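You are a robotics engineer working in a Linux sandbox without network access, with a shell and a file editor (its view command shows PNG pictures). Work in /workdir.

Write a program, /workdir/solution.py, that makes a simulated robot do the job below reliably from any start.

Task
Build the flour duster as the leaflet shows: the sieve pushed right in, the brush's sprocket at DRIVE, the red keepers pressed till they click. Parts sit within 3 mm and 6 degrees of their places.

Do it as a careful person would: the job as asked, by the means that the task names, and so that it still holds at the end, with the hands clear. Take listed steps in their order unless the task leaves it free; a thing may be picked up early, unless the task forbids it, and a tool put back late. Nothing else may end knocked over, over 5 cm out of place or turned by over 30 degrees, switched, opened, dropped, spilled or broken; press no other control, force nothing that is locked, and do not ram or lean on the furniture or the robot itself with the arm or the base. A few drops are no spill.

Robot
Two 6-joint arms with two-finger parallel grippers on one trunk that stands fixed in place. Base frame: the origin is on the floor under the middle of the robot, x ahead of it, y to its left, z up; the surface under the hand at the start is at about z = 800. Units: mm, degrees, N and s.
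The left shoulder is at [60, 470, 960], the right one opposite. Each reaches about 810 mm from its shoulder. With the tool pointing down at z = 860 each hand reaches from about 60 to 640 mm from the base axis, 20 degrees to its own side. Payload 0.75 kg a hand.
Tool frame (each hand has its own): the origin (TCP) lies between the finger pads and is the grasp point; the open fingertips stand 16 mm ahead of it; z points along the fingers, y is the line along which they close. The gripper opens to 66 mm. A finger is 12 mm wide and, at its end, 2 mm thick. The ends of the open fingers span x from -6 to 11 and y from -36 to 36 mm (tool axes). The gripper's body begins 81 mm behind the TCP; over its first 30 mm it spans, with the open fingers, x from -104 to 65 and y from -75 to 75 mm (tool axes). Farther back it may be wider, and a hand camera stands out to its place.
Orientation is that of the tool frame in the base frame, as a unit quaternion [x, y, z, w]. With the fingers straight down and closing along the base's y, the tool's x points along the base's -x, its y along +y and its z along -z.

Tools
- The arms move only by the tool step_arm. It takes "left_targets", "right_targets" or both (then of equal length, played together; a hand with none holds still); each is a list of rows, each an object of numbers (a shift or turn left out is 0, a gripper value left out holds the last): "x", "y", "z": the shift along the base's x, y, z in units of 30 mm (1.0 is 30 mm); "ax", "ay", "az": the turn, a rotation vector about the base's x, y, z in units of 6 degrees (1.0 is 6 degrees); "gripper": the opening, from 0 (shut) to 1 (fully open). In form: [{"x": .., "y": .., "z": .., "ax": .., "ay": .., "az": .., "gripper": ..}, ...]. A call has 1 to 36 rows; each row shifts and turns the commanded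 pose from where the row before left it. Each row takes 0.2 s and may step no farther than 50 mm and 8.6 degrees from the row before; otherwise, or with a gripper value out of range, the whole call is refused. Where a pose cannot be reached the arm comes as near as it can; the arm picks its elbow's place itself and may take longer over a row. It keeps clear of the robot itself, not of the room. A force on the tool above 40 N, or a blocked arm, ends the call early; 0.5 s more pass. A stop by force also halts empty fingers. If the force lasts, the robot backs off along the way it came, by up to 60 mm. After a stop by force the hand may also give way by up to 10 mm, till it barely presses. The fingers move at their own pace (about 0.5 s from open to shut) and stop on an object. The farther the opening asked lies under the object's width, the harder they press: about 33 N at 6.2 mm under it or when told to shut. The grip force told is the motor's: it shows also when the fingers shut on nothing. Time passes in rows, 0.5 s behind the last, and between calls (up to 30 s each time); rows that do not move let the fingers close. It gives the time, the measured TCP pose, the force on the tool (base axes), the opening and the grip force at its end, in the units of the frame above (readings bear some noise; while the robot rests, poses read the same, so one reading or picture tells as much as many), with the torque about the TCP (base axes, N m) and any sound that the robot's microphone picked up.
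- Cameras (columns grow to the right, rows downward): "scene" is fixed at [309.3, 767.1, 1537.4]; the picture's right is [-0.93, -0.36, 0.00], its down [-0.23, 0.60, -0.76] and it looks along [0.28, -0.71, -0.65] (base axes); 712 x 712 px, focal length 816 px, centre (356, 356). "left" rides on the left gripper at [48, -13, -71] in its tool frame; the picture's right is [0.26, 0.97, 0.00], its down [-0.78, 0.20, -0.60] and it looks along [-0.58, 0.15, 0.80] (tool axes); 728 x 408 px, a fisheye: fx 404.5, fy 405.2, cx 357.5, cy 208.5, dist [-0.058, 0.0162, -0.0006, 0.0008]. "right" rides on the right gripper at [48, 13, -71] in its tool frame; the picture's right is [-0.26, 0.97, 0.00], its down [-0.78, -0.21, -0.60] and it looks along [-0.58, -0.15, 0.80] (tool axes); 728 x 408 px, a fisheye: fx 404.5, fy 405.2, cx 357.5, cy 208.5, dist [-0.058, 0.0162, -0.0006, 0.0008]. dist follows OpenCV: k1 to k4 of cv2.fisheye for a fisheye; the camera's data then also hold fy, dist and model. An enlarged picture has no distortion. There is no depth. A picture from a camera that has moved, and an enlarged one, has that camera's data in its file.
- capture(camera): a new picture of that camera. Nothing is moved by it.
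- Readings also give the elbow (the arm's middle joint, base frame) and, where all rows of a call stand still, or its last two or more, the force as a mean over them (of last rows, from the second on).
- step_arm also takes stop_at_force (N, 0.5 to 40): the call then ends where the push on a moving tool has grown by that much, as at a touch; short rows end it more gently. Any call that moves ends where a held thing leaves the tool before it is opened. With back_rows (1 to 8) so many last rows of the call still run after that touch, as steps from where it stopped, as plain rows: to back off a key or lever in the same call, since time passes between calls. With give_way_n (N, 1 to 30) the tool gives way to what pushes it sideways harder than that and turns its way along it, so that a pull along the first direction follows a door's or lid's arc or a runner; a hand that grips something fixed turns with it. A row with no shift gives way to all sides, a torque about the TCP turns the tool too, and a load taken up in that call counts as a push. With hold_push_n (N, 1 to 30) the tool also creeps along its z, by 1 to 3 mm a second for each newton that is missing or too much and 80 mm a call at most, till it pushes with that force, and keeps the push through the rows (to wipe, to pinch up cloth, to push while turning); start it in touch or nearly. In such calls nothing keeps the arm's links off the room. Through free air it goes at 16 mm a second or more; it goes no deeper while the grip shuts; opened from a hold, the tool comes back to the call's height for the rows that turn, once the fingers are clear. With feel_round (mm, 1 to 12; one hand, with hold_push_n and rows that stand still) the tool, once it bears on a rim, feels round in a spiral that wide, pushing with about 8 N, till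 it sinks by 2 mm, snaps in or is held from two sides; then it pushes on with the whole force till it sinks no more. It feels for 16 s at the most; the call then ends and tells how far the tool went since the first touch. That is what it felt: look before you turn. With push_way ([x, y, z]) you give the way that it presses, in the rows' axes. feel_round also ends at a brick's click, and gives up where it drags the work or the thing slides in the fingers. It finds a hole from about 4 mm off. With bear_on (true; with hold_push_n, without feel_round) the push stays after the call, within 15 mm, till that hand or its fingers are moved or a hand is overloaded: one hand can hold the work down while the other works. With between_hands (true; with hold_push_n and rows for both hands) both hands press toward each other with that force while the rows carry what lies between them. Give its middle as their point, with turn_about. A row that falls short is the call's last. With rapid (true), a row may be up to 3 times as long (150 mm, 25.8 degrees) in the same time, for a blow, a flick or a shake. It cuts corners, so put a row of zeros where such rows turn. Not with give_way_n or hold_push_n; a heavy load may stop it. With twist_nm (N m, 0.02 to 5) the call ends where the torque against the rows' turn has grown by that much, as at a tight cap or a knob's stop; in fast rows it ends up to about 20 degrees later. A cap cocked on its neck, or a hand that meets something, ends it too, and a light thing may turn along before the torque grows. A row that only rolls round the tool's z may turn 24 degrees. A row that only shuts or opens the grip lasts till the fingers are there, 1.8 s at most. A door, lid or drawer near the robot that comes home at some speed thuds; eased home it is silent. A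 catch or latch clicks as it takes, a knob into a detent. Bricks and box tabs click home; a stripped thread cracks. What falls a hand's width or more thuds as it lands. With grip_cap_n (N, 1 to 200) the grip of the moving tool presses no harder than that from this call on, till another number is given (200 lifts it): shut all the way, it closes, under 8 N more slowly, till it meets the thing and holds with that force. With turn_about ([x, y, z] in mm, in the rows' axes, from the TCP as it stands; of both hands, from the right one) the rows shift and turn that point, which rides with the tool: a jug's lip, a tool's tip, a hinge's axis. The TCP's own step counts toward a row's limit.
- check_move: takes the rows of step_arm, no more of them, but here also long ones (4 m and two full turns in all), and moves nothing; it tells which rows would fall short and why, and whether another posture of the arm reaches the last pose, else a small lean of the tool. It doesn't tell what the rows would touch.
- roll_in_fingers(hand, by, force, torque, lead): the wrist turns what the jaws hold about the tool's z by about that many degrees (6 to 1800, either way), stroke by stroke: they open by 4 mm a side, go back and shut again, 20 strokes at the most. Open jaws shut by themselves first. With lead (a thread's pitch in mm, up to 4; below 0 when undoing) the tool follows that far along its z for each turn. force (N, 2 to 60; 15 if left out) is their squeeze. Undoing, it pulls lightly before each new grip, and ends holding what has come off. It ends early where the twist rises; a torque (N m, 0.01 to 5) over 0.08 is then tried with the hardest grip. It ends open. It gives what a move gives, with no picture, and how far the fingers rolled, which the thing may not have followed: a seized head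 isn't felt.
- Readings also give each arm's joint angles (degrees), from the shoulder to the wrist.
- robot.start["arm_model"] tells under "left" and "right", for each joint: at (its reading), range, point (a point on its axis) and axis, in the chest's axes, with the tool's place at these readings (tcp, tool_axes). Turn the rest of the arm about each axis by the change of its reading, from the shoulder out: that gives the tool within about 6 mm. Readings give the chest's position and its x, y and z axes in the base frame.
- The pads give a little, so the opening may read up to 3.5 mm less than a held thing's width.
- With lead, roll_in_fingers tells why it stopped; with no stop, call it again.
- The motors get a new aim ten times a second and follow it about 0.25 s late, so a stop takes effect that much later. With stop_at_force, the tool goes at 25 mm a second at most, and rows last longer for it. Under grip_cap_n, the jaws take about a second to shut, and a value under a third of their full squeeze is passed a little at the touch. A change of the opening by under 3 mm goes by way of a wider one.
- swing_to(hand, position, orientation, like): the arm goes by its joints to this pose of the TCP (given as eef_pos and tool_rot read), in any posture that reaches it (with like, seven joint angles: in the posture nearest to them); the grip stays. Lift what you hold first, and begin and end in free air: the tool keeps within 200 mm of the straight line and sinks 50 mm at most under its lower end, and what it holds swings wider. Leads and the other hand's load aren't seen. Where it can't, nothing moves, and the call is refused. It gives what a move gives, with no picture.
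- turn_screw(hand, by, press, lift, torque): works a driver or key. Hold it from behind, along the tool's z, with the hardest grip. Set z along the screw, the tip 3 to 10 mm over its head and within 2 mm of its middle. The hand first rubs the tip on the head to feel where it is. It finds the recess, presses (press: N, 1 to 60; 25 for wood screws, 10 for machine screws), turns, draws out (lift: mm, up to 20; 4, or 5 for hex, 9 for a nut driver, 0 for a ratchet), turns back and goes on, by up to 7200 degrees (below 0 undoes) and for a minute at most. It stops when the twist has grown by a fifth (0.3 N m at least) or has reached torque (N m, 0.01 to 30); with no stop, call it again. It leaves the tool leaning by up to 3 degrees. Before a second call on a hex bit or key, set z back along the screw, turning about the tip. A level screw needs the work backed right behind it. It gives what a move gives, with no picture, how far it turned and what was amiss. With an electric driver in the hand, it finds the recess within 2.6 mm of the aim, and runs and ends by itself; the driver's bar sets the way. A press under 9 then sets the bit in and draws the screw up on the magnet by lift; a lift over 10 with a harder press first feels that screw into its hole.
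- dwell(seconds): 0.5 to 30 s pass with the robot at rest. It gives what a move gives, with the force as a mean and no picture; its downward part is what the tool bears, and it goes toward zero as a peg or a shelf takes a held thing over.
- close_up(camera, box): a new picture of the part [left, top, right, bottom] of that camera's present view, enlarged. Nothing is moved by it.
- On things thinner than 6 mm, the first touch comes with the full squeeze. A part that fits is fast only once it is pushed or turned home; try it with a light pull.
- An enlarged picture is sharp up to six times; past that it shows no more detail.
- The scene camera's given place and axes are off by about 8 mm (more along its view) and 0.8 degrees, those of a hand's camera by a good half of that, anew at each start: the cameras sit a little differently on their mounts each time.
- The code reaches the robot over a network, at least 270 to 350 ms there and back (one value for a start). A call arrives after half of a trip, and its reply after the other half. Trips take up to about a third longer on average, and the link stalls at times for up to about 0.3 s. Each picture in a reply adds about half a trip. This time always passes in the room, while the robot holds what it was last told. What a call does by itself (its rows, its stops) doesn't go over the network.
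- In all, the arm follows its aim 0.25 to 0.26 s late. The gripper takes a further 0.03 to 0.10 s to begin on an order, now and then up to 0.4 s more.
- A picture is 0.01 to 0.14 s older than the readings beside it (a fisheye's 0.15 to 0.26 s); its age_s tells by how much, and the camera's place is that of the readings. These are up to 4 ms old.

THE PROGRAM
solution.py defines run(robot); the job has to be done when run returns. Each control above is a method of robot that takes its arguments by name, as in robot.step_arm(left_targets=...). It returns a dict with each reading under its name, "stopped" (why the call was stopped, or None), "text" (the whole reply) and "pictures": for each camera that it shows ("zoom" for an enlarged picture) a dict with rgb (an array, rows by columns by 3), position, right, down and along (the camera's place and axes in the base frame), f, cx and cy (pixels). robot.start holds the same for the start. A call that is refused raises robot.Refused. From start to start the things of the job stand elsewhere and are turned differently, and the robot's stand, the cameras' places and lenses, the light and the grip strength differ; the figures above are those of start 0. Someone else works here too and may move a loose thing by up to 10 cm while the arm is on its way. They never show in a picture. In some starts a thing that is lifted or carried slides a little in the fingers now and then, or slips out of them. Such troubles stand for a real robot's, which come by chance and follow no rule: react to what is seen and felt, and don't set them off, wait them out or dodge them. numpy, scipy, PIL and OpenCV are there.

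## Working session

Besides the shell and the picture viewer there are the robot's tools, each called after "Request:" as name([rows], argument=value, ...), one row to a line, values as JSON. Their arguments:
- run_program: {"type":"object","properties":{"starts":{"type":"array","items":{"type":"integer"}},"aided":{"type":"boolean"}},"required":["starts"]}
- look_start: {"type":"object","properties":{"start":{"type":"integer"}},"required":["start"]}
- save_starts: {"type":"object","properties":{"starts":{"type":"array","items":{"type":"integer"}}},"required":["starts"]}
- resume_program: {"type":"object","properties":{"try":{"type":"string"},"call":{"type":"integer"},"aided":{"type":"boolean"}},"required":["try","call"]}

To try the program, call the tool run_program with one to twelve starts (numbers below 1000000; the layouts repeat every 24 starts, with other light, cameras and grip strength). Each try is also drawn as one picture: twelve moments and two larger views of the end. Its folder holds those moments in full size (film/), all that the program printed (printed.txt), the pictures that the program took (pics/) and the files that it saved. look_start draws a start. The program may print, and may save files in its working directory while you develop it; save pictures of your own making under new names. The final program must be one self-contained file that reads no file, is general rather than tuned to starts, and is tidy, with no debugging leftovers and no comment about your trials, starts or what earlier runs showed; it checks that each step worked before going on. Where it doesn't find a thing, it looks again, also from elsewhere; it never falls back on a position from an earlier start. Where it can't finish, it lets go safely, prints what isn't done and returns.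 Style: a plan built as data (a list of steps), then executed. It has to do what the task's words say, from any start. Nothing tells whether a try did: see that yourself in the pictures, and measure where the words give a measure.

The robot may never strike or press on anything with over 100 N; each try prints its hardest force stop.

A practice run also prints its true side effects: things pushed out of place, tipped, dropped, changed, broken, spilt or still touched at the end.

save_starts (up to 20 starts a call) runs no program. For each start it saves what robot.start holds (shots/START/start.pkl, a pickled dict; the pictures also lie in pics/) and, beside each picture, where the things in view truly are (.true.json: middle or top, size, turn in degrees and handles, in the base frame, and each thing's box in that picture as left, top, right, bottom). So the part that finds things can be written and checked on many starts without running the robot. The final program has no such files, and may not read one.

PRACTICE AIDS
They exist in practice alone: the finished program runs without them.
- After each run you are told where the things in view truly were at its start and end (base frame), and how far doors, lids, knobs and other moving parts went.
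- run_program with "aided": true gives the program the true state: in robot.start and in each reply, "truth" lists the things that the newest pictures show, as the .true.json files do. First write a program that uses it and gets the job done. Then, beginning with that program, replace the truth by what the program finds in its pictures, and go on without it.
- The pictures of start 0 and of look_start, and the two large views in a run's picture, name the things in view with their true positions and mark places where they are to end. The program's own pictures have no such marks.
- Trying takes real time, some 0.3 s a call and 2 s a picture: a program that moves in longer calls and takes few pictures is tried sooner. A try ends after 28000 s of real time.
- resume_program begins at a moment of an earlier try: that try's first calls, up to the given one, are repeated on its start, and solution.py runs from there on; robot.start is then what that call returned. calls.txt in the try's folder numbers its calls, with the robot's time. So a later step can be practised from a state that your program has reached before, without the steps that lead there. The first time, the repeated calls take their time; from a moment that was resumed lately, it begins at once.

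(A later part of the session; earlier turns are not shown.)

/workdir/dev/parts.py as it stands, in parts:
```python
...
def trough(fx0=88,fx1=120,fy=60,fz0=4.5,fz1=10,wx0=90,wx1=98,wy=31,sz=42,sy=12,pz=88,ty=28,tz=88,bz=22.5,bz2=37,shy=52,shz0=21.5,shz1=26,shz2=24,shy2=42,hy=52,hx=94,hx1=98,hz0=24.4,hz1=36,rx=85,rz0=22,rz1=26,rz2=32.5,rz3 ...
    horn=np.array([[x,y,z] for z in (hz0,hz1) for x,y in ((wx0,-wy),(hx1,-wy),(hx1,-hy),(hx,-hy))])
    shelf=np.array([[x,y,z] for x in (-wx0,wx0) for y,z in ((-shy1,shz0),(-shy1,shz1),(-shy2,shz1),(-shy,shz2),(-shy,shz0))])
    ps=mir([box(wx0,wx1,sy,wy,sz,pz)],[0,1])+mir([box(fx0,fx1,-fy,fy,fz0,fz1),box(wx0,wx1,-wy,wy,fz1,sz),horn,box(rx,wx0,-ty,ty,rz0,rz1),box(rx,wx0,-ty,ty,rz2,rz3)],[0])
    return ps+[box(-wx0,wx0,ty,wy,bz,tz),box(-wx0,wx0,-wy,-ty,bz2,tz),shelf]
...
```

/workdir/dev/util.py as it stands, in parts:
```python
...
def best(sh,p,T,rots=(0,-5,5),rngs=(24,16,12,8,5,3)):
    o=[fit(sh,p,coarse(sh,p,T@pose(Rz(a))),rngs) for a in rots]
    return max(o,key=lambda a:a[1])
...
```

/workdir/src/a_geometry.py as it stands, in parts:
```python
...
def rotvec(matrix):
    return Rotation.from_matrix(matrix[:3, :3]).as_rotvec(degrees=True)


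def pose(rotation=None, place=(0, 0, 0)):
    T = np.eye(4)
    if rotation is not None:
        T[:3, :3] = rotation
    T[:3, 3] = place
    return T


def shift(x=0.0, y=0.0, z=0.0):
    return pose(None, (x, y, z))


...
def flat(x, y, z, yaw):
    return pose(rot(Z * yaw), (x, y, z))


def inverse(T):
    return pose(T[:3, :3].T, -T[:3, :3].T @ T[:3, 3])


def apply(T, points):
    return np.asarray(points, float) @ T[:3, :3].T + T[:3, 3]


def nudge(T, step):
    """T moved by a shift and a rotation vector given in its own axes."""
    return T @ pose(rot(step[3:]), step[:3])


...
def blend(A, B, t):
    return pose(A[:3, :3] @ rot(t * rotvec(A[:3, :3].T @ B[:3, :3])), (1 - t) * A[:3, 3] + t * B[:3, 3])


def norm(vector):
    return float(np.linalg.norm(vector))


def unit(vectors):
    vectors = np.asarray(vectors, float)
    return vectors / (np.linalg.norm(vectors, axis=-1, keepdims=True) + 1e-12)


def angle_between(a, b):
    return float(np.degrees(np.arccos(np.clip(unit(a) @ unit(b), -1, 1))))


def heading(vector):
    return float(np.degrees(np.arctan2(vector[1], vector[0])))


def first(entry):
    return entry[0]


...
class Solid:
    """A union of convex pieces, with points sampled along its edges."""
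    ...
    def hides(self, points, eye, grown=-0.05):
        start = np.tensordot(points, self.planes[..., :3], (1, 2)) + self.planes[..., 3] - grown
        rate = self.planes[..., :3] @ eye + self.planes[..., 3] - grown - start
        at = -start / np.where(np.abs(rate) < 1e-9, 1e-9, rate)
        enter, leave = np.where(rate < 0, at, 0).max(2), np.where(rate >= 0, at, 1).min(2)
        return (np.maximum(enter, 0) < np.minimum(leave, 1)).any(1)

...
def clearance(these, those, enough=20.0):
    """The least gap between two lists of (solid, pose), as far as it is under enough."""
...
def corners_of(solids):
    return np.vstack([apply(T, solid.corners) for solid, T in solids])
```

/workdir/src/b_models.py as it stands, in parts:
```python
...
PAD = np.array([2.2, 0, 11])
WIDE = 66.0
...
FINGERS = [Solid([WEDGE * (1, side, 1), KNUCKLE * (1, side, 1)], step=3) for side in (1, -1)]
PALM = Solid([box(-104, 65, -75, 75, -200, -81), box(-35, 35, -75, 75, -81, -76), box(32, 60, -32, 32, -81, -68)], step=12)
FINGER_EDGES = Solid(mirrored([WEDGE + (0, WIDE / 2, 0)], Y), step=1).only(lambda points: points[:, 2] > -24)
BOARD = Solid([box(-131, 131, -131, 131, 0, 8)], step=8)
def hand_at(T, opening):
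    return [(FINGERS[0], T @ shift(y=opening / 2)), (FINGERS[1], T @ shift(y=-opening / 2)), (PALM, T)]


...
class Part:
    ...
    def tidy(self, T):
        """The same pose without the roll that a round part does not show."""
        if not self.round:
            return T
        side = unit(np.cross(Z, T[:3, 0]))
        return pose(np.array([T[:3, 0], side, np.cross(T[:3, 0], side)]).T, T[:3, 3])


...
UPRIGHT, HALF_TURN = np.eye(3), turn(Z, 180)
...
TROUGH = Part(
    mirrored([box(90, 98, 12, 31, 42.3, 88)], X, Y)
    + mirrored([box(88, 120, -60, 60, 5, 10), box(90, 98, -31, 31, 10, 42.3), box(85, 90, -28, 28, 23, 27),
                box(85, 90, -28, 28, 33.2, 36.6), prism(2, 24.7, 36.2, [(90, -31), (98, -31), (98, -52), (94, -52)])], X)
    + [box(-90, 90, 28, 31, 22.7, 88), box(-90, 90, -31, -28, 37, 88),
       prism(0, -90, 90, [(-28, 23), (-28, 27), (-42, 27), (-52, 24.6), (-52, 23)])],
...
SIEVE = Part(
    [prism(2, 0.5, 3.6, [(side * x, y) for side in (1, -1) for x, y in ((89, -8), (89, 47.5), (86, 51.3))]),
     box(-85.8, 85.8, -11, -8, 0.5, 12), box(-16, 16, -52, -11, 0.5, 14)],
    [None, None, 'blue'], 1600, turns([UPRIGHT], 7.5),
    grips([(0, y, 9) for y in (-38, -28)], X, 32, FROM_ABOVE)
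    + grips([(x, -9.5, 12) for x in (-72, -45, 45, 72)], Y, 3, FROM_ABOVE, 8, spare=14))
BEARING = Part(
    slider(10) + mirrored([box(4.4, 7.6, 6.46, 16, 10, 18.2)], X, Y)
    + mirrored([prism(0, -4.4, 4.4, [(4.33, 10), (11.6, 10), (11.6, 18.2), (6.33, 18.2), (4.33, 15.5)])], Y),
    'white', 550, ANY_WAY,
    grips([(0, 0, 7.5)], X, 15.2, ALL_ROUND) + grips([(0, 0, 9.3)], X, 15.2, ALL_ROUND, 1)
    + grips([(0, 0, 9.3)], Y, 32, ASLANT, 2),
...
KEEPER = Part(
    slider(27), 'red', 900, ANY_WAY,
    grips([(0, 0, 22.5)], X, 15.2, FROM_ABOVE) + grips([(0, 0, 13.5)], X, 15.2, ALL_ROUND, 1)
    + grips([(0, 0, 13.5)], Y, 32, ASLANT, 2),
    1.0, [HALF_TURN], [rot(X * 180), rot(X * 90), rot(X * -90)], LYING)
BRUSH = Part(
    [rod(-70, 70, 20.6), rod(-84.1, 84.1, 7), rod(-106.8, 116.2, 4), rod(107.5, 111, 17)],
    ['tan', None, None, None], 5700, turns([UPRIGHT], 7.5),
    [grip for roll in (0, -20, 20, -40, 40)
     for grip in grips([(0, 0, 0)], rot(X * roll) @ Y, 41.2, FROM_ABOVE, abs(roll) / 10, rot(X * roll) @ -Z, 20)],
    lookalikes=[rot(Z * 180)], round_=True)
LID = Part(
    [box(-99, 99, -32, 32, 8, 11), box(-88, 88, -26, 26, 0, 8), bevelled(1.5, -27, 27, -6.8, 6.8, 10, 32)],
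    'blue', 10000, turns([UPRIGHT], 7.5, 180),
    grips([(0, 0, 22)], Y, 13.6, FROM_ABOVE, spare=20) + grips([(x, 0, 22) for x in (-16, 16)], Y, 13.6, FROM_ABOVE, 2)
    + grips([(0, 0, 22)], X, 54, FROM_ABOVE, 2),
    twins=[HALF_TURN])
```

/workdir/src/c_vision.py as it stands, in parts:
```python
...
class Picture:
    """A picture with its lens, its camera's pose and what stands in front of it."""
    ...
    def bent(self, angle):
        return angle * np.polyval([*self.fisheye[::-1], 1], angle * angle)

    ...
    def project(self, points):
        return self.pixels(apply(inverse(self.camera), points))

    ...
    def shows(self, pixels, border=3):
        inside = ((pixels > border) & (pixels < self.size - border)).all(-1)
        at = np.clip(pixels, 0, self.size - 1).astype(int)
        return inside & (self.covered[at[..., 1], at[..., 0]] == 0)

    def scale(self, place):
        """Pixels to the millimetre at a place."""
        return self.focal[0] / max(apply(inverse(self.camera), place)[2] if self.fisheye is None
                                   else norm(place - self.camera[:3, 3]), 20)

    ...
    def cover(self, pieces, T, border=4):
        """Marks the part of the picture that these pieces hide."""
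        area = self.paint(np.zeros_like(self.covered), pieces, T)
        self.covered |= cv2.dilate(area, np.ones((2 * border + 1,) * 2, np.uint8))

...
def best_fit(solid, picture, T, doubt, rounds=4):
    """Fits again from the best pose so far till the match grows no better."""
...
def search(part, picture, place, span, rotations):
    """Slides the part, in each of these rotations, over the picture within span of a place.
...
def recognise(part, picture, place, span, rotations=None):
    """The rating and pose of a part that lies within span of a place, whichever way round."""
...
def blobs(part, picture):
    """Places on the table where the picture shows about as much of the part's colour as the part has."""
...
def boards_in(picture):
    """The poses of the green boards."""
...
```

```bash
cd /workdir/src; cat > d_arm.py <<'E'
from c_vision import *
# ---------------------------------------------------------------- cameras and arms

UPPER, FORE, WRIST = np.array([59.55, 0, 300]), 300.0, 199.7
LOWEST, HIGHEST = np.array([-150, -95, 33, -110, 14, -168]), np.array([150, 66, 160, 110, 121, 168])
PLAY = np.array([0.13, 0.7, 0.3, 0.13, 0.17, 0.13])
HAND_CORNERS = np.vstack([FINGERS[0].corners + (0, 8, 0), FINGERS[1].corners - (0, 8, 0), PALM.corners])


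class Setback(Exception):
    """Something went otherwise than planned."""


def aimed(azimuth, tilt, roll=0.0):
    """The rotation of a tool that points down, tilted towards an azimuth."""
    return rot(Z * azimuth) @ rot(Y * (180 - tilt)) @ rot(Z * roll)


def camera_pose(data):
    axes = np.array([data['right'], data['down'], data['along']]).T
    return pose(Rotation.from_matrix(axes).as_matrix(), data['position'])


class Camera:
    """A camera on its carrier. fix is how far it sits from where it is said to be."""

    def __init__(self, robot, name):
        self.robot, self.name, self.fix = robot, name, np.eye(4)
        data = robot.start['pictures'][name]
        self.lens = Picture(data, inverse(self.reading) @ camera_pose(data))

    @property
    def eye(self):
        return apply(self.carrier @ self.fix, self.lens.camera[:3, 3])

    def develop(self, data):
        return Picture(data, self.carrier @ self.fix @ inverse(self.reading) @ camera_pose(data))

    def whole(self):
        return self.develop(self.robot.capture(camera=self.name)['pictures'][self.name])

    def zoom(self, points):
        """A picture that shows these points as large as it can."""
        size = self.lens.size
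        pixels = np.clip(self.lens.project(apply(inverse(self.carrier @ self.fix), points)), 0, size)
        half = np.minimum(max(np.ptp(pixels, axis=0).max() / 2, 60), size / 2)
        if half[0] > 260:
            return self.whole()
        middle = np.clip((pixels.min(0) + pixels.max(0)) / 2, half, size - half)
        frame = [int(v) for v in (*(middle - half), *(middle + half))]
        return self.develop(self.robot.close_up(camera=self.name, box=frame)['pictures']['zoom'])


class SceneCamera(Camera):
    def __init__(self, robot):
        self.carrier = self.reading = camera_pose(robot.start['pictures']['scene'])
        self.joints = None
        super().__init__(robot, 'scene')


class Arm(Camera):
    """An arm with its hand and camera. offsets is how far its joints stand from their readings,
    play how far their aims lead them, which friction asks for."""

    def __init__(self, robot, name, sign):
        self.name, self.sign = name, sign
        self.shoulder = np.array(robot.start['chest position']) + (60, 470 * sign, 0)
        self.offsets, self.play = np.zeros(6), np.zeros(6)
        self.load, self.hold, self.home = None, None, pose(aimed(0, 0), (170, 200 * sign, 1050))
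        self.read(robot.start)
        super().__init__(robot, name)

    def read(self, reply):
        self.reading = pose(Rotation.from_quat(reply[self.name + '_tool_rot']).as_matrix(), reply[self.name + '_eef_pos'])
        self.joints = self.backward(self.reading)
        self.width = reply[self.name + '_width']
        self.reply = reply

    @property
    def tcp(self):
        return self.forward(self.joints + self.offsets)

    carrier = tcp

    def solids(self, T=None, opening=None):
        """The hand and what it holds, with the tool at T."""
        T = self.tcp if T is None else T
        load = [(self.load.part.solid, T @ self.hold)] if self.load else []
        return hand_at(T, self.width if opening is None else opening) + load

    def forward(self, q):
        upper = rot(Z * q[0]) @ rot(Y * q[1])
        fore = upper @ rot(Y * q[2])
        R = fore @ rot(Z * q[3]) @ rot(Y * q[4]) @ rot(Z * q[5])
        return pose(R, self.shoulder + upper @ UPPER + fore[:, 2] * FORE + R[:, 2] * WRIST)

    def backward(self, T):
        """The joint angles for poses; one that is out of reach is drawn in till the elbow is a little bent."""
        x, y, z = T[..., :3, 0], T[..., :3, 1], T[..., :3, 2]
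        wrist = T[..., :3, 3] - z * WRIST - self.shoulder
        upper, crook, height = norm(UPPER), np.arctan2(UPPER[0], UPPER[2]), wrist[..., 2]
        farthest = upper ** 2 + FORE ** 2 + 2 * upper * FORE * np.cos(np.radians(15))
        out = np.minimum(np.hypot(wrist[..., 0], wrist[..., 1]), np.sqrt(np.maximum(farthest - height ** 2, 1)))
        bend = np.arccos(np.clip((out ** 2 + height ** 2 - upper ** 2 - FORE ** 2) / (2 * upper * FORE), -1, 1))
        swing = np.arctan2(wrist[..., 1], wrist[..., 0])
        pitch = np.arctan2(out, height) - np.arctan2(FORE * np.sin(bend), upper + FORE * np.cos(bend)) + bend
        c, s, cp, sp = np.cos(swing), np.sin(swing), np.cos(pitch), np.sin(pitch)

        def in_forearm(v):
            ahead = v[..., 0] * c + v[..., 1] * s
            return ahead * cp - v[..., 2] * sp, v[..., 1] * c - v[..., 0] * s, ahead * sp + v[..., 2] * cp

        zx, zy, zz = in_forearm(z)
        return np.degrees(np.stack([swing, pitch - bend - crook, bend + crook, np.arctan2(zy, zx), np.arccos(np.clip(zz, -1, 1)),
                                    np.arctan2(in_forearm(y)[2], -in_forearm(x)[2])], -1))

    def strain(self, T):
        """How awkward tool poses are; infinite beyond a joint's range or with the hand in the table."""
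        q = self.backward(T) - self.offsets
        tilt = np.degrees(np.arccos(np.clip(-T[..., 2, 2], -1, 1)))
        cost = ((np.maximum(75 - q[..., 2], 0) / 22) ** 2 + (np.maximum(q[..., 2] - 135, 0) / 15) ** 2 + (q[..., 3] / 60) ** 2
                + (np.maximum(np.abs(q[..., 4] - 68) - 38, 0) / 10) ** 2 + (q[..., 5] / 130) ** 2 + (tilt / 45) ** 2)
        above = (T[..., 2, :3] @ HAND_CORNERS.T).min(-1) + T[..., 2, 3] > TABLE + 0.5
        return np.where(((q > LOWEST) & (q < HIGHEST)).all(-1) & above, cost, np.inf)

    def send(self, rows):
        """Plays rows and gives what the robot heard and told meanwhile."""
        for start in range(0, len(rows), 36):
            self.read(self.robot.step_arm(**{self.name + '_targets': rows[start:start + 36]}))
            if self.reply['stopped']:
                self.play = np.zeros(6)
                raise Setback('the %s arm was stopped: %s' % (self.name, self.reply['stopped']))

    def follow(self, path, opening=None, pressing=False):
        """Goes through tool poses, a row each, with the aim led ahead of each joint by its play."""
        joints, play, rows = self.joints, self.play, []
        aim = self.forward(joints + play)
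        for target in self.backward(np.array(path)) - self.offsets:
            play = np.clip(play + 8 * (target - joints), -PLAY, PLAY)
            joints, last, aim = target, aim, self.forward(target + play)
            step = np.r_[(aim[:3, 3] - last[:3, 3]) / 30, rotvec(aim @ inverse(last)) / 6]
            count = int(max(norm(step[:3]) / 1.6, norm(step[3:]) / 1.4)) + 1
            rows += [dict(zip(('x', 'y', 'z', 'ax', 'ay', 'az'), map(float, step / count))) for _ in range(count)]
        if opening is not None and abs(opening - self.width) > 3:
            rows[0]['gripper'] = opening / WIDE
        self.send(rows + [{'x': 0.0}])
        self.play = play + joints - self.joints
        if not pressing:
            self.play = np.clip(self.play, -PLAY, PLAY)

    def go(self, *poses, pace=12.0, **options):
        """Goes straight from pose to pose, pace millimetres a row."""
        self.follow(straight([self.tcp, *poses], pace), **options)

    def settle(self, T, across=0.5, along=1.2, tries=6):
        """Brings the fingertips to T; the wrist, which sticks least, takes out the last of the miss."""
        for _ in range(tries):
            miss = shift(z=-16) @ inverse(self.tcp) @ T @ shift(z=16)
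            (x, y, z), angles = miss[:3, 3], rotvec(miss)
            if np.hypot(x, y) < across and abs(z) < along and norm(angles[:2]) < 1.2 and abs(angles[2]) < 0.6:
                return
            if np.hypot(x, y) < 2.2 and abs(z) < along and norm(angles[:2]) < 0.7:
                swing = rot((*np.degrees(np.array([-y, x]) / (WRIST + 16)), angles[2]))
                self.follow([self.tcp @ shift(z=-WRIST) @ pose(swing) @ shift(z=WRIST)])
            else:
                self.go(T)

    def relax(self):
        """Takes back what the aim leads by after a push."""
        self.follow([self.tcp])

    def jaws(self, opening):
        self.send([{'gripper': min(opening / WIDE, 1.0)}])


def straight(poses, pace):
    path = []
    for A, B in zip(poses, poses[1:]):
        distance, angle = gap(A, B)
        count = int(max(distance, 5 * angle) / pace) + 1
        path += [blend(A, B, (k + 1) / count) for k in range(count)]
    return path
E
cat > e_world.py <<'E'
from d_arm import *
# ---------------------------------------------------------------- what is where, and how the hands get there

SURE = 1.3
EDGE = 250.0


class Thing:
    """A part on the table. seat is its pose in the trough once it is fitted."""

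    def __init__(self, name, part):
        self.name, self.part, self.pose, self.seat = name, part, None, None

    @property
    def middle(self):
        return apply(self.pose, self.part.solid.middle)

    @property
    def solid(self):
        return self.part.solid, self.pose


def around(place, radius):
    return place + radius * np.vstack([np.eye(3), -np.eye(3), unit(box(-1, 1, -1, 1, -1, 1))])


def level(T):
    return flat(T[0, 3], T[1, 3], TABLE, heading(T[:, 0]))


class World:
    def __init__(self, robot):
        self.scene = SceneCamera(robot)
        self.arms = self.left, self.right = Arm(robot, 'left', 1), Arm(robot, 'right', -1)
        self.trough = Thing('trough', TROUGH)
        self.things = [self.trough] + [Thing(name, part) for name, part in (
            ('lid', LID), ('sieve', SIEVE), ('brush', BRUSH), ('keeper', KEEPER), ('keeper', KEEPER),
            ('bearing', BEARING), ('bearing', BEARING))]
        self.boards, self.fence, self.fingertips = [], [], {}

    # ---- room to move

    def other(self, arm):
        return self.right if arm is self.left else self.left

    def loose(self, *but):
        """The things that are known and in no hand."""
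        return [thing for thing in self.things if thing.pose is not None and thing not in but
                and all(arm.load is not thing for arm in self.arms)]

    def obstacles(self, *but):
        return [thing.solid for thing in self.loose(*but)] + [(BOARD, T) for T in self.boards] + self.fence

    def put(self, thing, T):
        """Notes where a thing is; what is fitted goes with the trough."""
        thing.pose = T
        for fitted in self.things if thing is self.trough and T is not None else ():
            if fitted.seat is not None:
                fitted.pose = T @ fitted.seat

    def route(self, arm, goal, opening):
        """The lowest way to a pose that keeps clear of everything: up, across by the joints, and down."""
        start, end = arm.joints + arm.offsets, arm.backward(goal)
        rows = int(max(gap(arm.tcp, goal)[0] / 33, gap(arm.tcp, goal)[1] / 7, np.abs(end - start).max() / 8)) + 1
        sweep = [arm.forward(q) for q in np.linspace(start, end, 2 * rows + 1)]
        corners = corners_of(arm.solids(np.eye(4), opening))
        fence = [id(entry) for entry in self.fence]
        obstacles = [entry for entry in self.obstacles() if id(entry) not in fence]
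        for height in (18, 32, 50, 75, 105, 135, 170):
            path = [arm.forward(arm.backward(shift(z=max(TABLE + height - apply(T, corners)[:, 2].min(), 0)) @ T))
                    for T in sweep]
            if all(clearance(arm.solids(T, opening), obstacles, 12) >= 12 for T in path):
                break
        rise = straight([arm.tcp, path[0]], 25) + [path[0]] if gap(arm.tcp, path[0])[0] > 3 else []
        fall = [path[-1]] + straight([path[-1], goal], 20) if gap(path[-1], goal)[0] > 3 else []
        return rise + path[2::2] + fall

    def travel(self, arm, goal, opening=None, beside_other=False):
        if not beside_other:
            self.park(self.other(arm))
        arm.follow(self.route(arm, goal, max(opening or 0, arm.width)), opening)

    def park(self, arm):
        if gap(arm.tcp, arm.home)[0] > 40 and not arm.load:
            self.travel(arm, arm.home, beside_other=True)

    def viewpoints(self, thing, arms, place=None, distance=None, turn_by=50):
        """Tool poses from which a hand's camera sees the thing, the easiest first, as (arm, pose)."""
        place = thing.middle if place is None else place
        distance = distance or 150 + 1.05 * thing.part.solid.radius
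        ranked = []
        for arm in arms:
            lens = arm.fix @ arm.lens.camera
            target = lens[:3, 3] + distance * unit(lens[:3, 2] - 0.22 * lens[:3, 1])
            rotations = [aimed(heading(place - arm.shoulder) + azimuth, tilt, roll) for azimuth, tilt, roll in itertools.product(
                np.arange(-turn_by, turn_by + 1, 25), (-10, 5, 20, 35), (-45, 0, 45))]
            poses = np.array([pose(R, place - R @ target) for R in rotations])
            costs = arm.strain(poses) + np.linalg.norm(poses[:, :3, 3] - arm.tcp[:3, 3], axis=1) / 300
            costs += np.abs(poses[:, 2, :3] @ unit(target - lens[:3, 3]) + 0.77) * 6
            ranked += [(cost, arm, T) for cost, T in zip(costs, poses) if cost < np.inf and T[0, 3] > 200]
        hiders = [other.solid for other in self.loose(thing) if thing.seat is None or other is not self.trough]
        for _, arm, T in sorted(ranked, key=first):
            eye = apply(T, arm.lens.camera[:3, 3])
            hidden = any(solid.hides(apply(inverse(S), [place]), apply(inverse(S), eye), 6)[0] for solid, S in hiders
                         if thing is not self.trough)
            nearby = self.obstacles() + (self.other(arm).solids() if self.other(arm).load else [])
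            if not hidden and corners_of(arm.solids(T))[:, 2].min() > TABLE + 35 and clearance(arm.solids(T), nearby, 25) >= 25:
                yield arm, T

    # ---- seeing

    def picture(self, camera, points, *of):
        """A picture of some things, in which the hands and the other things count as hiding them."""
        picture = camera.zoom(points)
        picture.hiders = [thing.solid for thing in self.loose(*of) if thing.pose[2, 3] > 0
                          and angle_between(thing.middle - camera.eye, points.mean(0) - camera.eye) < 50]
        for arm in self.arms:
            if arm is camera or gap(arm.tcp, arm.home)[0] > 40:
                picture.hiders += [entry for entry in arm.solids()[:3 if arm.load in of else 4]
                                   if not (arm is camera and entry[0] is PALM)]
            if arm is camera and arm.load not in of:
                for solid, T in arm.solids()[:2]:
                    picture.cover(solid.pieces[:1], T)
        return picture

    def spot(self, thing, camera, place, span):
        """Looks for a thing within span of a place. Gives the rating and the pose."""
        picture = self.picture(camera, around(place, thing.part.solid.radius * 0.9 + span), thing)
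        score, T = recognise(thing.part, picture, place, span)
        return score, thing.part.tidy(T)

    def grounded(self, part, T, eye):
        """A pose seen from afar, slid along the view till the part rests on the table or on a board."""
        ray = T[:3, 3] - eye
        on_board = any(np.abs(apply(inverse(board), T[:3, 3])[:2]).max() < 131 for board in self.boards)
        return pose(None, ray * (TABLE + 8 * on_board - apply(T, part.solid.corners)[:, 2].min()) / ray[2]) @ T

    def overviews(self):
        """The scene camera, then the hand cameras from above the table."""
        for arm in self.arms:
            self.park(arm)
        yield self.scene
        for y, x, tilt in ((200, 330, 0), (-200, 330, 0), (-380, 400, 5), (400, 400, 5), (60, 300, -20), (380, 270, -25),
                           (-300, 270, -25), (130, 480, 10), (-130, 480, 10)):
            arm = self.left if y > 0 else self.right
            if not arm.load:
                self.travel(arm, pose(aimed(0, tilt), (x, y, 1050)))
                yield arm

    def leads(self, thing, picture):
        """Places in a picture where the thing may be, the likeliest first."""
        part = thing.part
        if part is TROUGH:
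            places = [np.array([x, y, TABLE + 46.0]) for x in (420, 540, 660) for y in (-120, 0, 120)]
            found = [search(part, picture, place, 70, part.rotations[:30])[0] for place in places
                     if picture.shows(picture.project(place))]
        else:
            taken = [picture.project(other.middle) for other in self.loose() if other.part is part]
            found = [search(part, picture, place, 50 if part.solid.radius > 50 else 10, part.rotations[::2])[0]
                     for place in blobs(part, picture)[:12]
                     if all(norm(picture.project(place) - at) > 18 * picture.scale(place) for at in taken)]
        return [apply(T, part.solid.middle) for _, T in sorted(found, key=first, reverse=True)[:3]]

    def survey(self, things):
        """Finds those of these things whose place is not known."""
        cameras = self.overviews()
        while missing := [thing for thing in things if thing.pose is None]:
            camera = next(cameras, None)
            if camera is None:
                raise Setback('the %s is nowhere to be seen' % missing[0].name)
            picture = camera.whole()
            for thing in missing:
                for place in self.leads(thing, picture):
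                    score, T = self.spot(thing, camera, place, 0.25 * thing.part.solid.radius + 8)
                    T = self.grounded(thing.part, T, camera.eye)
                    if score > SURE and all(norm(T[:3, 3] - other.pose[:3, 3]) > 20
                                            for other in self.loose() if other.part is thing.part):
                        self.put(thing, level(T) if thing is self.trough else T)
                        break

    def examine(self, thing):
        """Takes a close look at a thing with a hand's camera; if it is gone, it is sought anew."""
        for _ in range(3):
            self.survey([thing])
            tried = []
            for arm, T in self.viewpoints(thing, [arm for arm in self.arms if not arm.load]):
                if all(gap(T, earlier)[1] > 35 for earlier in tried):
                    tried.append(T)
                    self.travel(arm, T)
                    score, found = self.spot(thing, arm, thing.middle, 30)
                    if score > SURE:
                        return self.put(thing, self.stood(arm, found) if thing is self.trough else found)
                    if len(tried) == 2 or score < 0.9:
                        break
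            thing.pose = None
        raise Setback('the %s cannot be made out' % thing.name)

    def stood(self, camera, T):
        """The trough's pose on the table, with its front kept on the side where it is known to be."""
        T = level(self.grounded(TROUGH, T, camera.eye) if False else T)
        return T @ HALF_TURN if gap(T, self.trough.pose)[1] > 140 else T

    # ---- calibration

    def align_camera(self, arm):
        """Measures where a hand's camera sits, from its open fingers seen against the wall."""
        for tilt in (62, 75, 50):
            self.travel(arm, pose(aimed(0, tilt), (380, 200 * arm.sign, 1080)), WIDE, beside_other=True)
            picture = arm.zoom(apply(arm.tcp, FINGER_EDGES.points))
            T, score = best_fit(FINGER_EDGES, picture, arm.tcp, (3, 3, 0.3, 0.3))
            if score > 0.5:
                arm.fix = inverse(T) @ arm.tcp @ arm.fix
                self.fingertips[arm.name] = apply(inverse(arm.fix), PAD)
                return
        raise Setback('the %s fingers cannot be made out' % arm.name)

    def measure_arms(self):
        """Looks at the trough from many sides to learn how far joints and cameras are off."""
        self.survey([self.trough])
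        sightings, votes = [], 0

        def note(camera, span):
            score, T = self.spot(self.trough, camera, self.trough.middle, span)
            if score < 1.15:
                return 0
            same = gap(T, self.trough.pose)[1] < 90
            sightings.append((camera, camera.joints, inverse(camera.carrier @ camera.fix) @ (T if same else T @ HALF_TURN)))
            self.calibrate(sightings)
            return 1 if same else -1

        votes += note(self.scene, 30)
        for arm in self.arms:
            views = [T for _, T in self.viewpoints(self.trough, [arm], turn_by=75) if arm.strain(T) < 5]
            joints, taken, good = arm.backward(np.array(views)) * (2, 1, 1, 1, 1, 0.5), [0], 0
            while good < 4 and len(taken) < 9:
                self.travel(arm, views[taken[-1]])
                vote = note(arm, 40 if good else 70)
                votes, good = votes + vote, good + abs(vote)
                taken.append(np.linalg.norm(joints[:, None] - joints[taken], axis=2).min(1).argmax())
            if good < 4:
                self.trough.pose = None
                raise Setback('the trough is not where it was')
        if self.calibrate(sightings) > 2.5:
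            self.trough.pose = None
            raise Setback('the views of the trough disagree')
        if votes < 0:
            self.put(self.trough, self.trough.pose @ HALF_TURN)

    def calibrate(self, sightings):
        """Chooses the joint offsets, the cameras' fixes and the trough's pose that explain the
        sightings best. Gives the misfit that is left, in standard errors."""
        cameras, start = [*self.arms, self.scene], self.trough.pose
        doubts = np.r_[np.tile([1.5, 0.4, 0.4, 3, 1.5, 2.5], 2), np.tile([5, 5, 5, 0.25, 0.25, 0.25], 2),
                       10, 10, 18, 0.8, 0.8, 0.8, 200, 200, 30]

        def misfits(values):
            values = values * doubts
            self.left.offsets, self.right.offsets = values[:6], values[6:12]
            for camera, fix in zip(cameras, values[12:30].reshape(3, 6)):
                camera.fix = nudge(np.eye(4), fix)
            self.put(self.trough, start @ flat(*values[30:32], 0, values[32]))
            rows = []
            for camera, joints, seen in sightings:
                carrier = camera.carrier if joints is None else camera.forward(joints + camera.offsets)
                expected = inverse(carrier @ camera.fix) @ self.trough.pose
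                ray = apply(seen, TROUGH.solid.middle) - camera.lens.camera[:3, 3]
                miss = apply(expected, TROUGH.solid.middle) - apply(seen, TROUGH.solid.middle)
                depth = miss @ unit(ray)
                rows.append(np.r_[(miss - depth * unit(ray)) / (0.001 * norm(ray)), depth / (0.004 * norm(ray)),
                                  rotvec(inverse(seen) @ expected) / 0.25])
            rows += [(apply(arm.fix, self.fingertips[arm.name]) - PAD) / 0.15 for arm in self.arms]
            return np.concatenate(rows)

        def all_misfits(values):
            return np.r_[misfits(values), values]

        values = least_squares(all_misfits, np.zeros(33), max_nfev=6).x
        values = least_squares(all_misfits, values, loss='soft_l1', f_scale=1.5, max_nfev=10).x
        return float(np.sqrt(np.mean(misfits(values) ** 2)))

    def find_parts(self):
        """Finds the boards and all parts, and fences the hands in to the area that they take up."""
        for camera in self.overviews():
            seen = boards_in(camera.whole())
            self.boards += [T for T in seen if all(gap(T, known)[0] > 150 for known in self.boards)]
            if len(self.boards) > 1:
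                break
        self.survey(self.things)
        far = corners_of(self.obstacles()).max(0)
        self.fence = [(Solid([box(620, 1000, 0, 200, 0, 300)], step=40), shift(0, far[1] + 45, TABLE))]
E
```

```text
(no output)
```

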